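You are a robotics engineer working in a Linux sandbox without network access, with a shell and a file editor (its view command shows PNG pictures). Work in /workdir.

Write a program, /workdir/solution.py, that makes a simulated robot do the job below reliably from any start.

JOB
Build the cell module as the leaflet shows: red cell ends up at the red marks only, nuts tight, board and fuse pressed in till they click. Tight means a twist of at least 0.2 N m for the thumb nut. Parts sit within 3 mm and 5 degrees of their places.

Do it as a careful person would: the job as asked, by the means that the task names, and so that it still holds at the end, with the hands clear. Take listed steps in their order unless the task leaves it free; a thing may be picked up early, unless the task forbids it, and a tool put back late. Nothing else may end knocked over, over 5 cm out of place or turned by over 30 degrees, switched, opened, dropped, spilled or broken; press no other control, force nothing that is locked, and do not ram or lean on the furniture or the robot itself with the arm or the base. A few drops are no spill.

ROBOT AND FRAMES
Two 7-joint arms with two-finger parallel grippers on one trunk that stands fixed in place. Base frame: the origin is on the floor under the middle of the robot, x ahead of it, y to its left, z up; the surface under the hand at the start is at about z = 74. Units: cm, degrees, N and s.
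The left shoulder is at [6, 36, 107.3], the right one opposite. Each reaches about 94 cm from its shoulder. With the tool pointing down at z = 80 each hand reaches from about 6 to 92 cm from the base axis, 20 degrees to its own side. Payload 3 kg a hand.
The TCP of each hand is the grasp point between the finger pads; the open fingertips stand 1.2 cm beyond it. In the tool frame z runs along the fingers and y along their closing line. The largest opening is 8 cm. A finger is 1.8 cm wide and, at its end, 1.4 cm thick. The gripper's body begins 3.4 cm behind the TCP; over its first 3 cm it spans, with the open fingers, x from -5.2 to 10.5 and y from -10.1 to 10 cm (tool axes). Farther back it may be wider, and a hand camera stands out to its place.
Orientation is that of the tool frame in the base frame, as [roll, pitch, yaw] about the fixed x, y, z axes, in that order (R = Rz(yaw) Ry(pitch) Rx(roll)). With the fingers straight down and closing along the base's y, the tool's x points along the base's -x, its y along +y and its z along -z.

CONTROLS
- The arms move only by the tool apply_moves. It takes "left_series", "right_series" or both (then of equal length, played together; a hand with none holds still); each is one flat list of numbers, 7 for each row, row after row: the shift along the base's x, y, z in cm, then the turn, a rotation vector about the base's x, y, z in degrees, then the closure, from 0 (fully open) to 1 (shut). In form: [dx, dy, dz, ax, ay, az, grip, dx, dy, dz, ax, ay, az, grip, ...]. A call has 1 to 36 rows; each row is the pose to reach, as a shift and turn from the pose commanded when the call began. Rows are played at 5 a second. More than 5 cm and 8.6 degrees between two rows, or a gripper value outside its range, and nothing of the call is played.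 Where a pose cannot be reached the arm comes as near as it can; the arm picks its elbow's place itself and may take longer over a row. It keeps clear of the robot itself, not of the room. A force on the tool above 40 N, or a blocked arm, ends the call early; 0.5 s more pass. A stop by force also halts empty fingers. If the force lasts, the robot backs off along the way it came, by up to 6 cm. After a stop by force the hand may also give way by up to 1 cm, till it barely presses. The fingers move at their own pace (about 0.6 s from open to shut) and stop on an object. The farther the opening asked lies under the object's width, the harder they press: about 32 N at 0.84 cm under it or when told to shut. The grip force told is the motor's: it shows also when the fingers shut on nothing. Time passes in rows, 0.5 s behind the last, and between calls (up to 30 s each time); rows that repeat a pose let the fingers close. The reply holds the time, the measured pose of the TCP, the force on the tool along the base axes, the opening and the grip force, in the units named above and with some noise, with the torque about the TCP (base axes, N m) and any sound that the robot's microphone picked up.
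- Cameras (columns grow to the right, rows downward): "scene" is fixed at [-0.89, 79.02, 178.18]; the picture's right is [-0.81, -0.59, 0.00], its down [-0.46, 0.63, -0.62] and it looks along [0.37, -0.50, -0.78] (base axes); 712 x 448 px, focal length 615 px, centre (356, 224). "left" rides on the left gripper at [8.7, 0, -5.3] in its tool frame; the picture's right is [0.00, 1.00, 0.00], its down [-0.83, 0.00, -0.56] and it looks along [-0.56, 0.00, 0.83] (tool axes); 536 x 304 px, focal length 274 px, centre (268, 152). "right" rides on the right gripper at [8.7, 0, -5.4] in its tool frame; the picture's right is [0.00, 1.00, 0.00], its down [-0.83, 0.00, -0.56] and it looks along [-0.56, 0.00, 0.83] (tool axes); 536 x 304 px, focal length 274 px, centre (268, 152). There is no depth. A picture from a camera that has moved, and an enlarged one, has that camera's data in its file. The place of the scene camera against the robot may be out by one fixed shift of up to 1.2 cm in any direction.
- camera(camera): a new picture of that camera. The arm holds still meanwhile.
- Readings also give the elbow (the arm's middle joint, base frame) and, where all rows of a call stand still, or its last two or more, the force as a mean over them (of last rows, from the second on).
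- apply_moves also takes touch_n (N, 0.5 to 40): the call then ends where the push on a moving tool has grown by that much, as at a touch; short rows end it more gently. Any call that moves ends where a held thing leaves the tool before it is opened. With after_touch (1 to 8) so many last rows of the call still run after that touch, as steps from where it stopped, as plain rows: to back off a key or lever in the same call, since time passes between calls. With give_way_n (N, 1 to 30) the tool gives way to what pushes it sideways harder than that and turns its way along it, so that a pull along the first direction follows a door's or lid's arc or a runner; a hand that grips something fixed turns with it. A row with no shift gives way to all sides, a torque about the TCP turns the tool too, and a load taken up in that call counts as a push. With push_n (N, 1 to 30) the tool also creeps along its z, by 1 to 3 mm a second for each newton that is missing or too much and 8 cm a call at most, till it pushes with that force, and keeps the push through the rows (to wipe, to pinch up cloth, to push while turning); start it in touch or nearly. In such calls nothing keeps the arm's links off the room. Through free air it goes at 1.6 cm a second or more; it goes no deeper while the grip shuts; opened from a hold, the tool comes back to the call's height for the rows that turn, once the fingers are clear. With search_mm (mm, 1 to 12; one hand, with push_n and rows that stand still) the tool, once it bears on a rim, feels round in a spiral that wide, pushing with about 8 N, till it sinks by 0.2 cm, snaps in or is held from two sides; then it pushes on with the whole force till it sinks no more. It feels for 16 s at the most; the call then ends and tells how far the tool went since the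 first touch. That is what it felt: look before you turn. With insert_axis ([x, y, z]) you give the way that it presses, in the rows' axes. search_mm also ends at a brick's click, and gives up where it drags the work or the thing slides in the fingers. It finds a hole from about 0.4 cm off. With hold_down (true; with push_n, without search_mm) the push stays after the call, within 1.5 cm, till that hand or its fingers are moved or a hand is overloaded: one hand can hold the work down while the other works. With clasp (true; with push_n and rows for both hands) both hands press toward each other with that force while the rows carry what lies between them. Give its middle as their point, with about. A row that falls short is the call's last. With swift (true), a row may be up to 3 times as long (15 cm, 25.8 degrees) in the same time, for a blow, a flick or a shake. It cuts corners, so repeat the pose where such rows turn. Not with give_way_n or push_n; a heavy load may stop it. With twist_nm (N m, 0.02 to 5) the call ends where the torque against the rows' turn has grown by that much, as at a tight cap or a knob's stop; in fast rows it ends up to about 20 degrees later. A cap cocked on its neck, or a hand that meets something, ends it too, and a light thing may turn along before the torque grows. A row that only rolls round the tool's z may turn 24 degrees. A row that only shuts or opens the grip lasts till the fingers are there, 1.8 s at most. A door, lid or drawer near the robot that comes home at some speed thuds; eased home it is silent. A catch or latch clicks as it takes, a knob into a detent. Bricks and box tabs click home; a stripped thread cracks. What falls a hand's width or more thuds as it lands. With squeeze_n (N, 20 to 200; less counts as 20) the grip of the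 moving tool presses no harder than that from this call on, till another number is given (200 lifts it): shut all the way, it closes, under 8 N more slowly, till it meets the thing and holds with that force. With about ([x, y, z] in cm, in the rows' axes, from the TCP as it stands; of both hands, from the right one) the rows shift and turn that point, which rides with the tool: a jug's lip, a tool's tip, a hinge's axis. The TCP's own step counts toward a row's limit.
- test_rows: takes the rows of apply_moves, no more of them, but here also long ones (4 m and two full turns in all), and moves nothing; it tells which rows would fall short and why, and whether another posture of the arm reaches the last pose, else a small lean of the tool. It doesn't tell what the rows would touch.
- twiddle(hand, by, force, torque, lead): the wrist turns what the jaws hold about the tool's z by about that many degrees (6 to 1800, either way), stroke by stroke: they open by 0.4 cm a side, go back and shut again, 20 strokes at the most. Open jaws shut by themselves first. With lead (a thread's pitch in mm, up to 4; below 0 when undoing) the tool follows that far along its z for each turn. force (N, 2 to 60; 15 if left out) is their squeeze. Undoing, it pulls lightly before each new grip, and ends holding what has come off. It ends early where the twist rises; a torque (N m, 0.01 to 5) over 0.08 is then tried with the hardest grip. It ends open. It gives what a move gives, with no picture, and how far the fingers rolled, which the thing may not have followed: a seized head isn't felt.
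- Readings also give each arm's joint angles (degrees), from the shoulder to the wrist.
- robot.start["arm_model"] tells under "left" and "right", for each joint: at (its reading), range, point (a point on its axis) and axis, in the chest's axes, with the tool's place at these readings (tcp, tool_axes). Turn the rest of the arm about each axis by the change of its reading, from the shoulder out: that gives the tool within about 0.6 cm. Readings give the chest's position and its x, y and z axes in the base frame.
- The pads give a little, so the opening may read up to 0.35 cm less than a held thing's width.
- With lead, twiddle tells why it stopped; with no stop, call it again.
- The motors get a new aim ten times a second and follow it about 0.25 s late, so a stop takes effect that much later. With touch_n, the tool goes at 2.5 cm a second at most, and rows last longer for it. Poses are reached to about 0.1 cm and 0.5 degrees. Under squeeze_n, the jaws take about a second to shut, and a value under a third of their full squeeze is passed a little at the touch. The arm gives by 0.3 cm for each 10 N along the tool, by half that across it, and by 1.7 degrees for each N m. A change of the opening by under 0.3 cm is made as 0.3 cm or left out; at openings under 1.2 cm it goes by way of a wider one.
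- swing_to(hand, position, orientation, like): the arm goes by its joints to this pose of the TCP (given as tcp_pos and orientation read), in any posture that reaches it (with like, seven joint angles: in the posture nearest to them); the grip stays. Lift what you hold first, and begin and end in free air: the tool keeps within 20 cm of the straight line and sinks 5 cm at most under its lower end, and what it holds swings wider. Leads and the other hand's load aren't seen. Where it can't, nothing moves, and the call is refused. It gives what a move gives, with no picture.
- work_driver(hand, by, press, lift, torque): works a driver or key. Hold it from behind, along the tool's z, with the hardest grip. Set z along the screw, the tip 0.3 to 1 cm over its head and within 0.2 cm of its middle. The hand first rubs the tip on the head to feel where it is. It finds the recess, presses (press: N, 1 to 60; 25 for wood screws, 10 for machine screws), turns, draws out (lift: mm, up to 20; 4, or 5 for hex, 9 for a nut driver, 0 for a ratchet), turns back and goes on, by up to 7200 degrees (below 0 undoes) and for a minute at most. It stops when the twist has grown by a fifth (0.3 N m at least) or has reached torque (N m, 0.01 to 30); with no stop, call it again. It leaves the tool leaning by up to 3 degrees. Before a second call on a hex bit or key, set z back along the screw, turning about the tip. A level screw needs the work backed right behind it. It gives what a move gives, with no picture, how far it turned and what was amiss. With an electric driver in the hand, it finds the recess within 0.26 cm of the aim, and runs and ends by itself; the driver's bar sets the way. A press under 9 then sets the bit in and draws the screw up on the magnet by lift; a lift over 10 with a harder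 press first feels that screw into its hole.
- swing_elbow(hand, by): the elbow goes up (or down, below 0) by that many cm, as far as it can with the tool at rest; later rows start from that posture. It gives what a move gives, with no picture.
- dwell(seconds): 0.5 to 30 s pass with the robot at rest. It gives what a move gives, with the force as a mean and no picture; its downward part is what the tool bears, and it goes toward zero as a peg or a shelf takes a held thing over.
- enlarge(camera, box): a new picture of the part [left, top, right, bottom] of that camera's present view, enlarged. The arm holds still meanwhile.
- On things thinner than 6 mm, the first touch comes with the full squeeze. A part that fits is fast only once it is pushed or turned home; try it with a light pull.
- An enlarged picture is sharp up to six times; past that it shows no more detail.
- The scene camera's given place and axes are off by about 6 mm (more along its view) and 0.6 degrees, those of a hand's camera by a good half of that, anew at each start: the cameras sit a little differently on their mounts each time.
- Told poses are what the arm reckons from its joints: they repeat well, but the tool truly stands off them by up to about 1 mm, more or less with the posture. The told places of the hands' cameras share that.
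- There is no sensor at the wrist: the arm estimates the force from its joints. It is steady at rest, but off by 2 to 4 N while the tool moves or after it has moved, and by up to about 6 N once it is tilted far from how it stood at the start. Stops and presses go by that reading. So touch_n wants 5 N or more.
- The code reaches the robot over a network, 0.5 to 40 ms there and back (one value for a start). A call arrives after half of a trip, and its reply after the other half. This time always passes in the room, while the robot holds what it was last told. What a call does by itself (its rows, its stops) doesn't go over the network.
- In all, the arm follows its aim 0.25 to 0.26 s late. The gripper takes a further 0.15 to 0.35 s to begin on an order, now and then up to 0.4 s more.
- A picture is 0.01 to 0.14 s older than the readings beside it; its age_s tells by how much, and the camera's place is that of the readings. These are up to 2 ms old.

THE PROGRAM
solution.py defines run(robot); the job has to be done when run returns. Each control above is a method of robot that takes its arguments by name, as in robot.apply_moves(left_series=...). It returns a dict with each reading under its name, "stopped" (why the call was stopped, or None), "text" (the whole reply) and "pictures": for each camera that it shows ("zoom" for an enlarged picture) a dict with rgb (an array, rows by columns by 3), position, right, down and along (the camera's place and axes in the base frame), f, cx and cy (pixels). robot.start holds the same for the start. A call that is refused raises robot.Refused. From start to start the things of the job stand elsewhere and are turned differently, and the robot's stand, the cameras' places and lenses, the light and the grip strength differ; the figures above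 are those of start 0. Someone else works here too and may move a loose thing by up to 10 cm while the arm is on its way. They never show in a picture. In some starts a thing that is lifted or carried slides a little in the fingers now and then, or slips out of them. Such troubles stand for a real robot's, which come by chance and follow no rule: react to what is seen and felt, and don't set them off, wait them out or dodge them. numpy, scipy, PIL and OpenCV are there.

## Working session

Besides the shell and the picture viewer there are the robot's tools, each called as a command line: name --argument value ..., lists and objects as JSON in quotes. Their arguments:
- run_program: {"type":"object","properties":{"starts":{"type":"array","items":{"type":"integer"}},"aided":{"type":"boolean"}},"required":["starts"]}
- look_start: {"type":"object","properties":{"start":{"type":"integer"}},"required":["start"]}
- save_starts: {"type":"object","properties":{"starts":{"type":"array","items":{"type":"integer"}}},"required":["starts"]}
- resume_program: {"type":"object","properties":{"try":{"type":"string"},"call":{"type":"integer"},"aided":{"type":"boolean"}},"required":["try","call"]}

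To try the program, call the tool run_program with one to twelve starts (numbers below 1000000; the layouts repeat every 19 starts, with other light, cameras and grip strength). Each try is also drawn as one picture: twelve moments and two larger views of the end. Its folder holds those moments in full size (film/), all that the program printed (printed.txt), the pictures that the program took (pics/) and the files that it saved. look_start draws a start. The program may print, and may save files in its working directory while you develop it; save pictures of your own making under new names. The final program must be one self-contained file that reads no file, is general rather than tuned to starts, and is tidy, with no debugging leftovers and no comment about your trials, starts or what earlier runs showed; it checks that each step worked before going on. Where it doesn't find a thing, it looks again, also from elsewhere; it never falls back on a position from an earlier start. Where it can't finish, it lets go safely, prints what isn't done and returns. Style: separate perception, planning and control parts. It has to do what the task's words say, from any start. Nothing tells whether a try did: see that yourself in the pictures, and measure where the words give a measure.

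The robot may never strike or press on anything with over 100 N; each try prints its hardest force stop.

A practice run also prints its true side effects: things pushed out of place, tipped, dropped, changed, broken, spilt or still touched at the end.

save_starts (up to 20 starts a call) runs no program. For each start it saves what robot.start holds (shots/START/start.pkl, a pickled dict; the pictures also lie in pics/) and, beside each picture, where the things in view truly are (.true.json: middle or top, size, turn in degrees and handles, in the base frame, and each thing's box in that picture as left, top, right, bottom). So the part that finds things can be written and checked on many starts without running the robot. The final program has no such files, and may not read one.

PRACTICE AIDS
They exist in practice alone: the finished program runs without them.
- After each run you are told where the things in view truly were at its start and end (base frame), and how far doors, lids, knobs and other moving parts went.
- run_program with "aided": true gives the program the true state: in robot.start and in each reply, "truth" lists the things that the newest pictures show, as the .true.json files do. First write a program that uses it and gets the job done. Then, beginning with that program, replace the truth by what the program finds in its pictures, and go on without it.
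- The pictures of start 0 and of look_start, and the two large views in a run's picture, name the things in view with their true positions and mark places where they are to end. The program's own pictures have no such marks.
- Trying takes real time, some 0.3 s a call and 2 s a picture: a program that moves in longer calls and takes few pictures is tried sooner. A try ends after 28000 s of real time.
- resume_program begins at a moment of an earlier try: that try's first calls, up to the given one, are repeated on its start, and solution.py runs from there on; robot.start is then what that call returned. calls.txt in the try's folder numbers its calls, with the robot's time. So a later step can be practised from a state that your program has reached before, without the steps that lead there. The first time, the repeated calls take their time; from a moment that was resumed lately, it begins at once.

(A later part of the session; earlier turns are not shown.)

View /workdir/v/a.png

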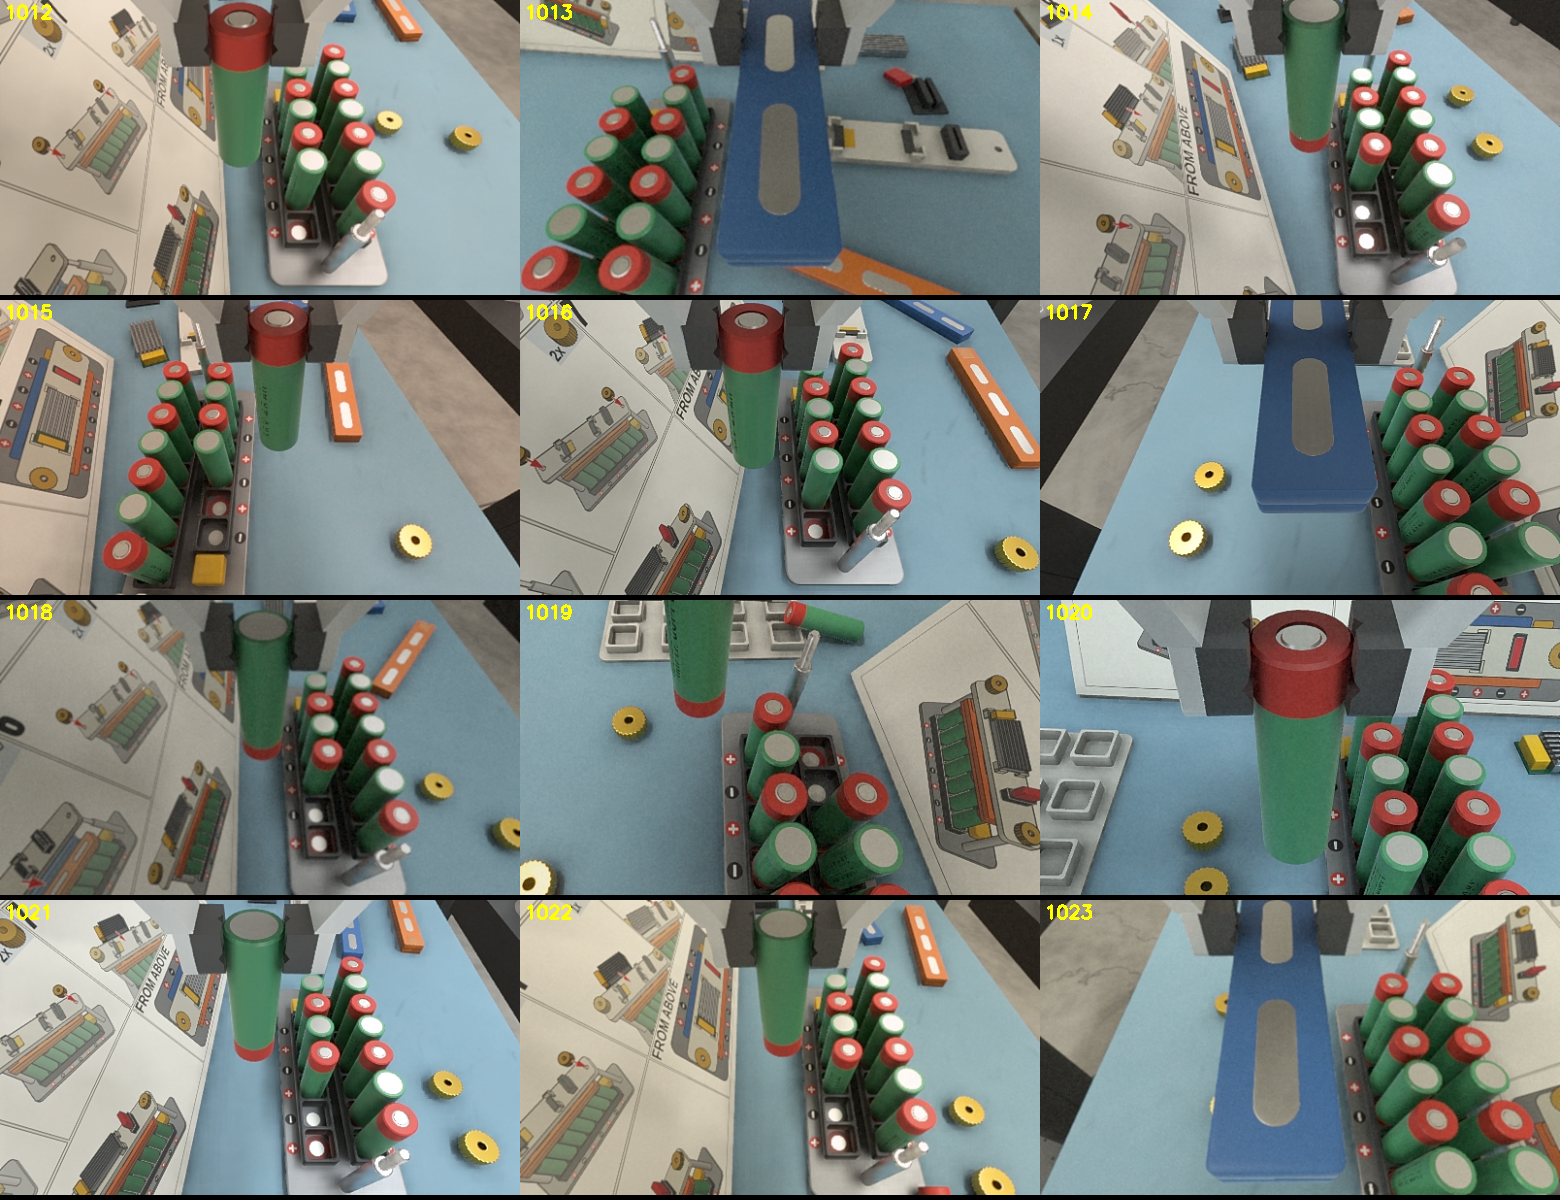

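run_program --starts '[1024,1025,1026,1027,1028,1029,1030,1043,1044,1045,1047,1048]'

```text
start 1024: the program ran to its end; ended at 1707 s after 888 calls; force stops 0; side effects: none; picture: runs/087_start1024/film.png
truly, at the start (base frame, cm): battery base middle [55.5, 0.9, 79.4], turned -89.0 degrees; battery cell middle [52.5, 29.0, 77.9], turned 90.0 degrees; battery cell middle [42.5, 25.0, 77.9], turned 137.0 degrees; battery cell middle [57.5, 25.0, 77.9], turned -176.0 degrees; battery cell middle [47.5, 29.0, 77.9], turned -129.0 degrees; battery cell middle [42.5, 33.0, 77.9], turned -82.0 degrees; battery cell middle [52.5, 21.0, 77.9], turned -35.0 degrees; battery cell middle [47.5, 21.0, 77.9], turned 12.0 degrees; battery cell middle [52.3, 39.2, 77.5], turned 83.0 degrees; battery cell middle [42.5, 21.0, 77.9], turned 106.0 degrees; battery cell middle [61.5, 14.3, 75.0], turned -168.0 degrees; battery cell middle [47.5, 25.0, 77.9], turned -160.0 degrees; battery cell middle [36.9, 36.9, 77.5], turned 64.0 degrees; battery cell middle [52.5, 33.0, 77.9], turned -66.0 degrees; long contact strip middle [34.0, -14.8, 74.7], turned -95.0 degrees; short contact strip middle [44.4, -22.1, 74.7], turned -80.0 degrees
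truly, at the end (base frame, cm): battery base middle [55.6, 0.9, 79.4], turned -89.0 degrees; battery cell middle [53.7, -1.5, 78.2], turned 60.0 degrees; battery cell middle [53.8, -6.5, 78.2], turned 155.0 degrees; battery cell middle [53.6, 5.9, 78.2], turned -49.0 degrees; battery cell middle [53.7, 3.5, 78.2], turned -2.0 degrees; battery cell middle [53.6, 8.4, 78.2], turned 55.0 degrees; battery cell middle [53.7, 0.9, 78.2], turned 92.0 degrees; battery cell middle [57.5, 8.4, 78.2], turned -138.0 degrees; battery cell middle [53.7, -4.1, 78.2], turned 171.0 degrees; long contact strip middle [53.7, 0.9, 81.9], turned -89.0 degrees; short contact strip middle [57.6, 2.2, 81.8], turned -90.0 degrees; clamp bar middle [55.7, 1.0, 83.6], turned -89.0 degrees; thumb nut middle [55.7, -9.3, 84.1], turned 161.0 degrees; thumb nut middle [55.5, 11.1, 84.2], turned 42.0 degrees; protection board middle [55.7, 3.0, 84.4], turned -89.0 degrees; fuse middle [55.9, -4.6, 85.0], turned 90.0 degrees
Looking again for a thing that was moved.
The module is built.

start 1025: the program ran to its end; ended at 1602 s after 891 calls; force stops 0; side effects: none; picture: runs/087_start1025/film.png
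truly, at the start (base frame, cm): battery base middle [63.2, -8.7, 79.4], turned -85.0 degrees; battery cell middle [64.3, 18.8, 77.9], turned 91.0 degrees; battery cell middle [54.3, 14.7, 77.9], turned 138.0 degrees; battery cell middle [69.3, 14.9, 77.9], turned -175.0 degrees; battery cell middle [59.3, 18.8, 77.9], turned -128.0 degrees; battery cell middle [46.6, 20.5, 77.5], turned 85.0 degrees; battery cell middle [64.4, 10.8, 77.9], turned -34.0 degrees; battery cell middle [59.1, 4.3, 75.5], turned 177.0 degrees; battery cell middle [82.7, 25.1, 77.5], turned 118.0 degrees; battery cell middle [54.4, 10.7, 77.9], turned 107.0 degrees; battery cell middle [78.7, 16.0, 77.5], turned -112.0 degrees; battery cell middle [59.3, 14.8, 77.9], turned -159.0 degrees; battery cell middle [54.3, 18.7, 77.9], turned -112.0 degrees; battery cell middle [64.2, 22.8, 77.9], turned -65.0 degrees; long contact strip middle [49.0, -30.6, 74.7], turned -173.0 degrees; short contact strip middle [47.5, -42.8, 74.7], turned 92.0 degrees
truly, at the end (base frame, cm): battery base middle [63.2, -8.8, 79.4], turned -84.0 degrees; battery cell middle [62.1, -16.4, 78.2], turned 67.0 degrees; battery cell middle [60.8, -4.1, 78.2], turned 128.0 degrees; battery cell middle [61.6, -11.4, 78.2], turned 160.0 degrees; battery cell middle [64.7, -3.7, 78.2], turned -137.0 degrees; battery cell middle [61.1, -6.5, 78.2], turned 75.0 degrees; battery cell middle [65.2, -8.6, 78.2], turned -43.0 degrees; battery cell middle [64.4, -1.1, 78.2], turned -14.0 degrees; battery cell middle [65.4, -11.1, 78.2], turned 94.0 degrees; battery cell middle [61.3, -9.0, 78.2], turned 98.0 degrees; battery cell middle [64.9, -6.1, 78.2], turned -92.0 degrees; battery cell middle [61.8, -13.9, 78.2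], turned 176.0 degrees; battery cell middle [60.6, -1.6, 78.2], turned -121.0 degrees; battery cell middle [65.7, -13.5, 78.2], turned -90.0 degrees; long contact strip middle [61.3, -9.0, 81.8], turned -84.0 degrees; short contact strip middle [65.0, -7.3, 81.8], turned 96.0 degrees
Looking again for the short strip.
The module is built.

start 1026: the program ran to its end; ended at 1801 s after 912 calls; force stops 0; side effects: none; picture: runs/087_start1026/film.png
truly, at the start (base frame, cm): battery base middle [49.6, 2.6, 79.4], turned -89.0 degrees; battery cell middle [46.5, 31.2, 77.9], turned 103.0 degrees; battery cell middle [37.7, 25.0, 77.9], turned 150.0 degrees; battery cell middle [52.3, 28.4, 77.9], turned -163.0 degrees; battery cell middle [41.7, 30.0, 77.9], turned -116.0 degrees; battery cell middle [30.2, 31.5, 77.5], turned -127.0 degrees; battery cell middle [48.3, 23.4, 77.9], turned -22.0 degrees; battery cell middle [36.3, 12.3, 77.5], turned -6.0 degrees; battery cell middle [50.5, 36.2, 77.9], turned 72.0 degrees; battery cell middle [38.6, 21.1, 77.9], turned 119.0 degrees; battery cell middle [54.9, 17.2, 75.0], turned -169.0 degrees; battery cell middle [42.6, 26.1, 77.9], turned -147.0 degrees; battery cell middle [36.8, 28.9, 77.9], turned -100.0 degrees; battery cell middle [45.6, 35.1, 77.9], turned -53.0 degrees; long contact strip middle [30.3, -1.7, 74.7], turned -97.0 degrees; short contact strip middle [34.2, -21.5, 74.7], turned -88.0 degrees
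truly, at the end (base frame, cm): battery base middle [49.6, 2.5, 79.4], turned -89.0 degrees; battery cell middle [47.6, 4.9, 78.2], turned 74.0 degrees; battery cell middle [47.7, -5.0, 78.2], turned 137.0 degrees; battery cell middle [47.5, 7.4, 78.2], turned -146.0 degrees; battery cell middle [47.6, 2.4, 78.2], turned -52.0 degrees; battery cell middle [47.6, 0.0, 78.2], turned -6.0 degrees; battery cell middle [47.5, 9.9, 78.2], turned 43.0 degrees; battery cell middle [51.4, 9.9, 78.2], turned 131.0 degrees; battery cell middle [47.7, -2.6, 78.2], turned -169.0 degrees; battery cell middle [51.6, -2.4, 78.2], turned -97.0 degrees; long contact strip middle [47.7, 2.4, 81.9], turned -89.0 degrees; short contact strip middle [51.5, 3.7, 81.8], turned -89.0 degrees; clamp bar middle [49.6, 2.5, 83.6], turned -89.0 degrees; thumb nut middle [49.7, -7.7, 84.1], turned -86.0 degrees; thumb nut middle [49.4, 12.7, 84.2], turned -160.0 degrees; protection board middle [49.6, 4.5, 84.4], turned -89.0 degrees
Looking again for the long strip, which slipped out of the fingers.
Looking again for the nut, which slipped out of the fingers.
The module is built.

start 1027: the program ran to its end; ended at 1618 s after 874 calls; force stops 0; side effects: none; picture: runs/087_start1027/film.png
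truly, at the start (base frame, cm): battery base middle [54.0, -0.1, 79.4], turned 91.0 degrees; battery cell middle [57.5, 29.0, 77.9], turned 90.0 degrees; battery cell middle [47.5, 25.0, 77.9], turned 137.0 degrees; battery cell middle [62.5, 25.0, 77.9], turned -176.0 degrees; battery cell middle [52.5, 29.0, 77.9], turned -129.0 degrees; battery cell middle [59.1, 43.2, 77.5], turned -158.0 degrees; battery cell middle [57.5, 21.0, 77.9], turned -35.0 degrees; battery cell middle [52.5, 21.0, 77.9], turned 12.0 degrees; battery cell middle [53.5, 43.3, 77.5], turned -65.0 degrees; battery cell middle [47.5, 21.0, 77.9], turned 106.0 degrees; battery cell middle [75.6, 25.3, 77.5], turned 111.0 degrees; battery cell middle [52.5, 25.0, 77.9], turned -160.0 degrees; battery cell middle [39.1, 20.2, 77.5], turned 106.0 degrees; battery cell middle [57.5, 33.0, 77.9], turned -66.0 degrees; long contact strip middle [42.2, -10.5, 74.7], turned -109.0 degrees; short contact strip middle [48.1, -30.3, 74.7], turned 67.0 degrees
truly, at the end (base frame, cm): battery base middle [53.9, 0.0, 79.4], turned 91.0 degrees; battery cell middle [52.2, -5.1, 78.2], turned 108.0 degrees; battery cell middle [52.0, -0.1, 78.2], turned -158.0 degrees; battery cell middle [55.7, 7.4, 78.2], turned 158.0 degrees; battery cell middle [55.8, 5.0, 78.2], turned -49.0 degrees; battery cell middle [55.8, 2.5, 78.2], turned -2.0 degrees; battery cell middle [52.2, -7.5, 78.2], turned -124.0 degrees; battery cell middle [52.0, 2.4, 78.2], turned 80.0 degrees; battery cell middle [52.0, -2.6, 78.2], turned 93.0 degrees; battery cell middle [51.9, 4.9, 78.2], turned -95.0 degrees; long contact strip middle [55.9, 0.0, 81.8], turned 91.0 degrees; short contact strip middle [52.0, -1.3, 81.8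], turned 91.0 degrees; clamp bar middle [53.9, -0.1, 83.6], turned 91.0 degrees; thumb nut middle [53.7, 10.2, 84.1], turned 88.0 degrees; thumb nut middle [54.2, -10.2, 84.1], turned 151.0 degrees; protection board middle [53.9, -2.1, 84.4], turned 92.0 degrees
Looking again for a thing that was moved.
The module is built.

start 1028: the program ran to its end; ended at 1672 s after 918 calls; force stops 0; side effects: none; picture: runs/087_start1028/film.png
truly, at the start (base frame, cm): battery base middle [51.4, -8.0, 79.4], turned -101.0 degrees; battery cell middle [41.4, 29.4, 77.5], turned -93.0 degrees; battery cell middle [42.5, 15.0, 77.9], turned 137.0 degrees; battery cell middle [64.1, 13.7, 75.0], turned -93.0 degrees; battery cell middle [47.5, 19.0, 77.9], turned -129.0 degrees; battery cell middle [36.0, 18.7, 77.5], turned -23.0 degrees; battery cell middle [52.5, 11.0, 77.9], turned -35.0 degrees; battery cell middle [47.5, 11.0, 77.9], turned 12.0 degrees; battery cell middle [69.0, 15.5, 77.5], turned 140.0 degrees; battery cell middle [42.5, 11.0, 77.9], turned 106.0 degrees; battery cell middle [63.9, 19.1, 77.5], turned -60.0 degrees; battery cell middle [47.5, 15.0, 77.9], turned -160.0 degrees; battery cell middle [42.5, 19.0, 77.9], turned -113.0 degrees; battery cell middle [52.5, 23.0, 77.9], turned -66.0 degrees; long contact strip middle [38.8, -32.7, 74.7], turned 76.0 degrees; short contact strip middle [45.7, -37.0, 74.7], turned 91.0 degrees
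truly, at the end (base frame, cm): battery base middle [51.4, -8.1, 79.4], turned -101.0 degrees; battery cell middle [50.9, -0.5, 78.2], turned -89.0 degrees; battery cell middle [49.5, -7.7, 78.2], turned 126.0 degrees; battery cell middle [54.8, -1.2, 78.2], turned -89.0 degrees; battery cell middle [52.4, -13.4, 78.2], turned -155.0 degrees; battery cell middle [50.4, -2.9, 78.2], turned -45.0 degrees; battery cell middle [49.1, -10.2, 78.2], turned 1.0 degrees; battery cell middle [48.6, -12.7, 78.2], turned 95.0 degrees; battery cell middle [50.0, -5.4, 78.2], turned -86.0 degrees; battery cell middle [48.2, -15.0, 78.2], turned -153.0 degrees; long contact strip middle [49.6, -7.7, 81.8], turned -101.0 degrees; short contact strip middle [53.6, -7.3, 81.8], turned 79.0 degrees; clamp bar middle [51.5, -8.1, 83.6], turned -101.0 degrees; thumb nut middle [49.5, -18.1, 84.1], turned 29.0 degrees; thumb nut middle [53.3, 1.9, 84.1], turned 98.0 degrees; protection board middle [51.9, -6.1, 84.4], turned -101.0 degrees
Looking again for the fuse.
The module is built.

start 1029: the program ran to its end; ended at 1585 s after 865 calls; force stops 0; side effects: none; picture: runs/087_start1029/film.png
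truly, at the start (base frame, cm): battery base middle [50.6, -13.8, 79.4], turned 83.0 degrees; battery cell middle [47.5, 14.0, 77.9], turned 90.0 degrees; battery cell middle [37.5, 10.0, 77.9], turned 137.0 degrees; battery cell middle [59.9, 12.2, 75.0], turned 92.0 degrees; battery cell middle [42.5, 14.0, 77.9], turned -129.0 degrees; battery cell middle [31.2, 19.1, 77.5], turned -4.0 degrees; battery cell middle [47.5, 6.0, 77.9], turned -35.0 degrees; battery cell middle [42.5, 6.0, 77.9], turned 12.0 degrees; battery cell middle [42.5, 27.0, 77.5], turned -7.0 degrees; battery cell middle [37.5, 6.0, 77.9], turned 106.0 degrees; battery cell middle [51.1, 1.1, 77.5], turned -9.0 degrees; battery cell middle [42.5, 10.0, 77.9], turned -160.0 degrees; battery cell middle [37.5, 14.0, 77.9], turned -113.0 degrees; battery cell middle [47.5, 18.0, 77.9], turned -66.0 degrees; long contact strip middle [34.6, -24.9, 74.7], turned -122.0 degrees; short contact strip middle [33.6, -44.4, 74.7], turned -105.0 degrees
truly, at the end (base frame, cm): battery base middle [50.2, -13.7, 79.4], turned 84.0 degrees; battery cell middle [48.6, -11.0, 78.2], turned 56.0 degrees; battery cell middle [47.7, -18.5, 78.2], turned -150.0 degrees; battery cell middle [48.1, -16.0, 78.2], turned -41.0 degrees; battery cell middle [47.5, -20.9, 78.2], turned 14.0 degrees; battery cell middle [48.9, -8.6, 78.2], turned -168.0 degrees; battery cell middle [48.3, -13.5, 78.2], turned -88.0 degrees; long contact strip middle [52.1, -14.0, 81.9], turned 84.0 degrees; short contact strip middle [48.1, -14.8, 81.8], turned -97.0 degrees; clamp bar middle [50.2, -13.8, 83.6], turned 84.0 degrees; thumb nut middle [49.1, -23.9, 84.2], turned -100.0 degrees; thumb nut middle [51.4, -3.6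, 84.1], turned 115.0 degrees; protection board middle [49.9, -15.7, 84.4], turned 83.0 degrees; fuse middle [50.8, -8.2, 85.0], turned 84.0 degrees; fuse block middle [55.0, -49.0, 74.8], turned -90.0 degrees; door middle [82.2, 90.0, 99.9], turned to 0.0 degrees (shut 0.0, open 100.0)
truly, parts that move: door turns from 0 (shut) to 100 (open) degrees: 0 at the start, 0 to 0 on the way, 0 at the end
The module is built.

start 1030: the program ran to its end; ended at 2027 s after 1043 calls; force stops 0; side effects: none; picture: runs/087_start1030/film.png
truly, at the start (base frame, cm): battery base middle [65.0, -2.4, 79.4], turned -86.0 degrees; battery cell middle [58.2, 27.6, 77.9], turned 97.0 degrees; battery cell middle [48.8, 22.3, 77.9], turned 144.0 degrees; battery cell middle [63.7, 24.2, 77.9], turned -169.0 degrees; battery cell middle [53.2, 26.9, 77.9], turned -122.0 degrees; battery cell middle [47.8, 30.3, 77.9], turned -75.0 degrees; battery cell middle [59.2, 19.6, 77.9], turned -28.0 degrees; battery cell middle [51.4, 9.9, 77.5], turned 143.0 degrees; battery cell middle [77.1, 31.4, 77.5], turned -56.0 degrees; battery cell middle [49.3, 18.4, 77.9], turned 113.0 degrees; battery cell middle [64.2, 20.3, 77.9], turned 160.0 degrees; battery cell middle [53.7, 23.0, 77.9], turned -153.0 degrees; battery cell middle [48.3, 26.3, 77.9], turned -106.0 degrees; battery cell middle [57.7, 31.5, 77.9], turned -59.0 degrees; long contact strip middle [43.9, -15.6, 74.7], turned -92.0 degrees; short contact strip middle [54.0, -27.7, 74.7], turned 109.0 degrees
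truly, at the end (base frame, cm): battery base middle [64.8, -2.5, 79.4], turned -84.0 degrees; battery cell middle [63.2, -5.2, 78.2], turned 73.0 degrees; battery cell middle [62.4, 2.1, 78.2], turned 135.0 degrees; battery cell middle [62.6, -0.3, 78.2], turned 168.0 degrees; battery cell middle [66.3, 2.6, 78.2], turned -66.0 degrees; battery cell middle [62.1, 4.6, 78.2], turned 164.0 degrees; battery cell middle [62.9, -2.8, 78.2], turned 105.0 degrees; battery cell middle [63.7, -10.2, 78.2], turned 137.0 degrees; battery cell middle [63.4, -7.7, 78.2], turned -177.0 degrees; battery cell middle [66.0, 5.1, 78.2], turned 150.0 degrees; long contact strip middle [62.9, -2.8, 81.9], turned -84.0 degrees; short contact strip middle [66.6, -1.1, 81.8], turned 95.0 degrees; clamp bar middle [64.8, -2.6, 83.6], turned -84.0 degrees; thumb nut middle [65.9, -12.7, 84.1], turned 59.0 degrees; thumb nut middle [63.7, 7.6, 84.1], turned -121.0 degrees; protection board middle [84.1, -23.1, 74.6], turned -4.0 degrees
Looking again for the cell, which slipped out of the fingers.
Looking again for the cell, which slipped out of the fingers.
Looking again for the board.
Looking again for a way to take the board.
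Looking again for a way to take the board.
Looking again for a way to take the board.
Looking again for a way to take the board.
Looking again for a way to take the board.
Looking again for a way to take the board.
Looking again for a way to take the board.
Not done: board, fuse.

start 1043: the program ran to its end; ended at 1796 s after 933 calls; force stops 0; side effects: none; picture: runs/087_start1043/film.png
truly, at the start (base frame, cm): battery base middle [55.5, 0.9, 79.4], turned -89.0 degrees; battery cell middle [52.5, 29.0, 77.9], turned 90.0 degrees; battery cell middle [42.5, 25.0, 77.9], turned 137.0 degrees; battery cell middle [57.5, 25.0, 77.9], turned -176.0 degrees; battery cell middle [47.5, 29.0, 77.9], turned -129.0 degrees; battery cell middle [42.5, 33.0, 77.9], turned -82.0 degrees; battery cell middle [52.5, 21.0, 77.9], turned -35.0 degrees; battery cell middle [47.5, 21.0, 77.9], turned 12.0 degrees; battery cell middle [52.3, 39.2, 77.5], turned 83.0 degrees; battery cell middle [42.5, 21.0, 77.9], turned 106.0 degrees; battery cell middle [61.5, 14.3, 75.0], turned -168.0 degrees; battery cell middle [47.5, 25.0, 77.9], turned -160.0 degrees; battery cell middle [36.9, 36.9, 77.5], turned 64.0 degrees; battery cell middle [52.5, 33.0, 77.9], turned -66.0 degrees; long contact strip middle [34.0, -14.8, 74.7], turned -95.0 degrees; short contact strip middle [44.4, -22.1, 74.7], turned -80.0 degrees
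truly, at the end (base frame, cm): battery base middle [55.7, 1.0, 79.4], turned -89.0 degrees; battery cell middle [53.9, -1.6, 78.2], turned 61.0 degrees; battery cell middle [53.9, -6.6, 78.2], turned 155.0 degrees; battery cell middle [53.6, 5.9, 78.2], turned -49.0 degrees; battery cell middle [53.7, 3.4, 78.2], turned -2.0 degrees; battery cell middle [53.6, 8.3, 78.2], turned 55.0 degrees; battery cell middle [53.8, 0.9, 78.2], turned 93.0 degrees; battery cell middle [57.5, 8.4, 78.2], turned -136.0 degrees; battery cell middle [53.9, -4.1, 78.2], turned 172.0 degrees; long contact strip middle [53.8, 0.9, 81.9], turned -88.0 degrees; short contact strip middle [57.7, 2.3, 81.8], turned -89.0 degrees; clamp bar middle [55.8, 1.0, 83.6], turned -89.0 degrees; thumb nut middle [55.9, -9.2, 84.1], turned 171.0 degrees; thumb nut middle [55.5, 11.1, 84.2], turned 47.0 degrees; protection board middle [55.7, 3.0, 84.4], turned -89.0 degrees; fuse middle [56.0, -4.6, 85.1], turned 91.0 degrees
Looking again for a thing that was moved.
Looking again for the room for the fingers, in which the fuse has slid.
The module is built.

start 1044: the program ran to its end; ended at 1506 s after 830 calls; force stops 0; side effects: none; picture: runs/087_start1044/film.png
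truly, at the start (base frame, cm): battery base middle [63.2, -8.7, 79.4], turned -85.0 degrees; battery cell middle [64.3, 18.8, 77.9], turned 91.0 degrees; battery cell middle [54.3, 14.7, 77.9], turned 138.0 degrees; battery cell middle [69.3, 14.9, 77.9], turned -175.0 degrees; battery cell middle [59.3, 18.8, 77.9], turned -128.0 degrees; battery cell middle [46.6, 20.5, 77.5], turned 85.0 degrees; battery cell middle [64.4, 10.8, 77.9], turned -34.0 degrees; battery cell middle [59.1, 4.3, 75.5], turned 177.0 degrees; battery cell middle [82.7, 25.1, 77.5], turned 118.0 degrees; battery cell middle [54.4, 10.7, 77.9], turned 107.0 degrees; battery cell middle [78.7, 16.0, 77.5], turned -112.0 degrees; battery cell middle [59.3, 14.8, 77.9], turned -159.0 degrees; battery cell middle [54.3, 18.7, 77.9], turned -112.0 degrees; battery cell middle [64.2, 22.8, 77.9], turned -65.0 degrees; long contact strip middle [49.0, -30.6, 74.7], turned -173.0 degrees; short contact strip middle [47.5, -42.8, 74.7], turned 92.0 degrees
truly, at the end (base frame, cm): battery base middle [63.3, -8.8, 79.4], turned -85.0 degrees; battery cell middle [61.5, -11.4, 78.2], turned 66.0 degrees; battery cell middle [60.9, -4.1, 78.2], turned 128.0 degrees; battery cell middle [61.1, -6.5, 78.2], turned 160.0 degrees; battery cell middle [60.6, -1.6, 78.2], turned 75.0 degrees; battery cell middle [64.7, -3.7, 78.2], turned -45.0 degrees; battery cell middle [61.3, -9.0, 78.2], turned 98.0 degrees; battery cell middle [65.0, -6.1, 78.2], turned -142.0 degrees; battery cell middle [61.8, -13.9, 78.2], turned 175.0 degrees; battery cell middle [62.0, -16.4, 78.2], turned -137.0 degrees; long contact strip middle [61.3, -9.0, 81.9], turned -85.0 degrees; short contact strip middle [65.1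, -7.4, 81.8], turned 95.0 degrees; clamp bar middle [63.3, -8.7, 83.6], turned -85.0 degrees; thumb nut middle [64.2, -18.9, 84.1], turned 52.0 degrees; thumb nut middle [62.3, 1.4, 84.2], turned 125.0 degrees; protection board middle [63.1, -6.7, 84.4], turned -85.0 degrees
The module is built.

start 1045: the program ran to its end; ended at 1754 s after 880 calls; force stops 0; side effects: none; picture: runs/087_start1045/film.png
truly, at the start (base frame, cm): battery base middle [49.6, 2.6, 79.4], turned -89.0 degrees; battery cell middle [46.6, 31.2, 77.9], turned 103.0 degrees; battery cell middle [37.7, 25.0, 77.9], turned 150.0 degrees; battery cell middle [52.3, 28.4, 77.9], turned -163.0 degrees; battery cell middle [41.7, 30.0, 77.9], turned -116.0 degrees; battery cell middle [30.2, 31.5, 77.5], turned -127.0 degrees; battery cell middle [48.4, 23.4, 77.9], turned -22.0 degrees; battery cell middle [36.3, 12.3, 77.5], turned -6.0 degrees; battery cell middle [50.5, 36.2, 77.9], turned 72.0 degrees; battery cell middle [38.6, 21.1, 77.9], turned 119.0 degrees; battery cell middle [54.9, 17.2, 75.0], turned -169.0 degrees; battery cell middle [42.6, 26.1, 77.9], turned -147.0 degrees; battery cell middle [36.8, 28.9, 77.9], turned -100.0 degrees; battery cell middle [45.7, 35.0, 77.9], turned -53.0 degrees; long contact strip middle [30.3, -1.8, 74.7], turned -97.0 degrees; short contact strip middle [34.2, -21.5, 74.7], turned -88.0 degrees
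truly, at the end (base frame, cm): battery base middle [49.5, 2.6, 79.4], turned -90.0 degrees; battery cell middle [47.6, 5.2, 78.2], turned 74.0 degrees; battery cell middle [47.6, -4.8, 78.2], turned 167.0 degrees; battery cell middle [47.5, 7.6, 78.2], turned -146.0 degrees; battery cell middle [51.5, 5.1, 78.2], turned -157.0 degrees; battery cell middle [47.6, 2.7, 78.2], turned -53.0 degrees; battery cell middle [47.6, 0.2, 78.2], turned -6.0 degrees; battery cell middle [47.6, 10.1, 78.2], turned 41.0 degrees; battery cell middle [51.4, 2.6, 78.2], turned 103.0 degrees; battery cell middle [51.5, 10.0, 78.2], turned -49.0 degrees; battery cell middle [47.6, -2.3, 78.2], turned -177.0 degrees; long contact strip middle [47.6, 2.7, 81.9], turned -90.0 degrees; short contact strip middle [51.5, 3.9, 81.8], turned -90.0 degrees; clamp bar middle [49.6, 2.7, 83.6], turned -90.0 degrees; thumb nut middle [49.5, -7.6, 84.1], turned -95.0 degrees; thumb nut middle [49.5, 12.8, 84.2], turned 167.0 degrees
Looking again for the clamp bar.
The module is built.

start 1047: the program ran to its end; ended at 1751 s after 960 calls; force stops 0; side effects: none; picture: runs/087_start1047/film.png
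truly, at the start (base frame, cm): battery base middle [51.4, -8.0, 79.4], turned -101.0 degrees; battery cell middle [41.4, 29.4, 77.5], turned -93.0 degrees; battery cell middle [42.5, 15.0, 77.9], turned 137.0 degrees; battery cell middle [64.1, 13.7, 75.0], turned -93.0 degrees; battery cell middle [47.5, 19.0, 77.9], turned -129.0 degrees; battery cell middle [35.9, 18.7, 77.5], turned -23.0 degrees; battery cell middle [52.5, 11.0, 77.9], turned -35.0 degrees; battery cell middle [47.5, 11.0, 77.9], turned 12.0 degrees; battery cell middle [69.0, 15.6, 77.5], turned 140.0 degrees; battery cell middle [42.5, 11.0, 77.9], turned 106.0 degrees; battery cell middle [63.9, 19.2, 77.5], turned -60.0 degrees; battery cell middle [47.5, 15.0, 77.9], turned -160.0 degrees; battery cell middle [42.5, 19.0, 77.9], turned -113.0 degrees; battery cell middle [52.5, 23.0, 77.9], turned -66.0 degrees; long contact strip middle [38.8, -32.7, 74.7], turned 76.0 degrees; short contact strip middle [45.7, -37.0, 74.7], turned 91.0 degrees
truly, at the end (base frame, cm): battery base middle [51.4, -8.0, 79.4], turned -101.0 degrees; battery cell middle [51.0, -0.4, 78.2], turned -116.0 degrees; battery cell middle [49.5, -7.7, 78.2], turned 126.0 degrees; battery cell middle [54.8, -1.1, 78.2], turned -90.0 degrees; battery cell middle [50.5, -2.8, 78.2], turned -46.0 degrees; battery cell middle [49.0, -10.1, 78.2], turned 1.0 degrees; battery cell middle [48.6, -12.6, 78.2], turned 94.0 degrees; battery cell middle [50.1, -5.2, 78.2], turned -86.0 degrees; battery cell middle [54.3, -3.5, 78.2], turned -171.0 degrees; battery cell middle [48.1, -15.0, 78.2], turned -139.0 degrees; long contact strip middle [49.6, -7.7, 81.9], turned -101.0 degrees; short contact strip middle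 [53.6, -7.2, 81.8], turned 79.0 degrees; clamp bar middle [51.5, -8.0, 83.6], turned -101.0 degrees; thumb nut middle [49.4, -18.0, 84.1], turned -79.0 degrees; thumb nut middle [53.4, 2.0, 84.2], turned -170.0 degrees; protection board middle [51.9, -6.0, 84.4], turned -102.0 degrees
Looking again for the board.
Looking again for a thing that was moved.
The module is built.

start 1048: the program ran to its end; ended at 2220 s after 1180 calls; force stops 0; side effects: none; picture: runs/087_start1048/film.png
truly, at the start (base frame, cm): battery base middle [50.6, -13.8, 79.4], turned 83.0 degrees; battery cell middle [47.5, 14.0, 77.9], turned 90.0 degrees; battery cell middle [37.5, 10.0, 77.9], turned 137.0 degrees; battery cell middle [59.9, 12.2, 75.0], turned 92.0 degrees; battery cell middle [42.5, 14.0, 77.9], turned -129.0 degrees; battery cell middle [31.2, 19.1, 77.5], turned -4.0 degrees; battery cell middle [47.5, 6.0, 77.9], turned -35.0 degrees; battery cell middle [42.5, 6.0, 77.9], turned 12.0 degrees; battery cell middle [42.5, 27.0, 77.5], turned -7.0 degrees; battery cell middle [37.5, 6.0, 77.9], turned 106.0 degrees; battery cell middle [51.1, 1.1, 77.5], turned -9.0 degrees; battery cell middle [42.5, 10.0, 77.9], turned -160.0 degrees; battery cell middle [37.5, 14.0, 77.9], turned -113.0 degrees; battery cell middle [47.5, 18.0, 77.9], turned -66.0 degrees; long contact strip middle [34.6, -24.9, 74.7], turned -122.0 degrees; short contact strip middle [33.6, -44.4, 74.7], turned -105.0 degrees
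truly, at the end (base frame, cm): battery base middle [50.7, -13.9, 79.4], turned 83.0 degrees; battery cell middle [48.4, -16.1, 78.2], turned -130.0 degrees; battery cell middle [49.1, -11.1, 78.2], turned 51.0 degrees; battery cell middle [48.8, -13.6, 78.2], turned -168.0 degrees; battery cell middle [47.8, -21.0, 78.2], turned -26.0 degrees; battery cell middle [51.6, -21.5, 78.2], turned -26.0 degrees; battery cell middle [52.0, -19.1, 78.2], turned 99.0 degrees; battery cell middle [49.4, -8.7, 78.2], turned 11.0 degrees; battery cell middle [48.1, -18.5, 78.2], turned 177.0 degrees; long contact strip middle [52.6, -14.1, 81.9], turned 83.0 degrees; short contact strip middle [48.6, -14.8, 81.8], turned -98.0 degrees; clamp bar middle [50.6, -13.9, 83.6], turned 82.0 degrees; thumb nut middle [49.3, -24.0, 84.2], turned -67.0 degrees; thumb nut middle [52.0, -3.8, 84.1], turned 164.0 degrees; protection board middle [50.4, -15.9, 84.4], turned 82.0 degrees; fuse middle [51.3, -8.4, 85.1], turned 82.0 degrees
Looking again for the cell, which slipped out of the fingers.
Looking again for the cell, which slipped out of the fingers.
Looking again for the cell, which slipped out of the fingers.
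Looking again for the room round the clamp bar.
The module is built.
```

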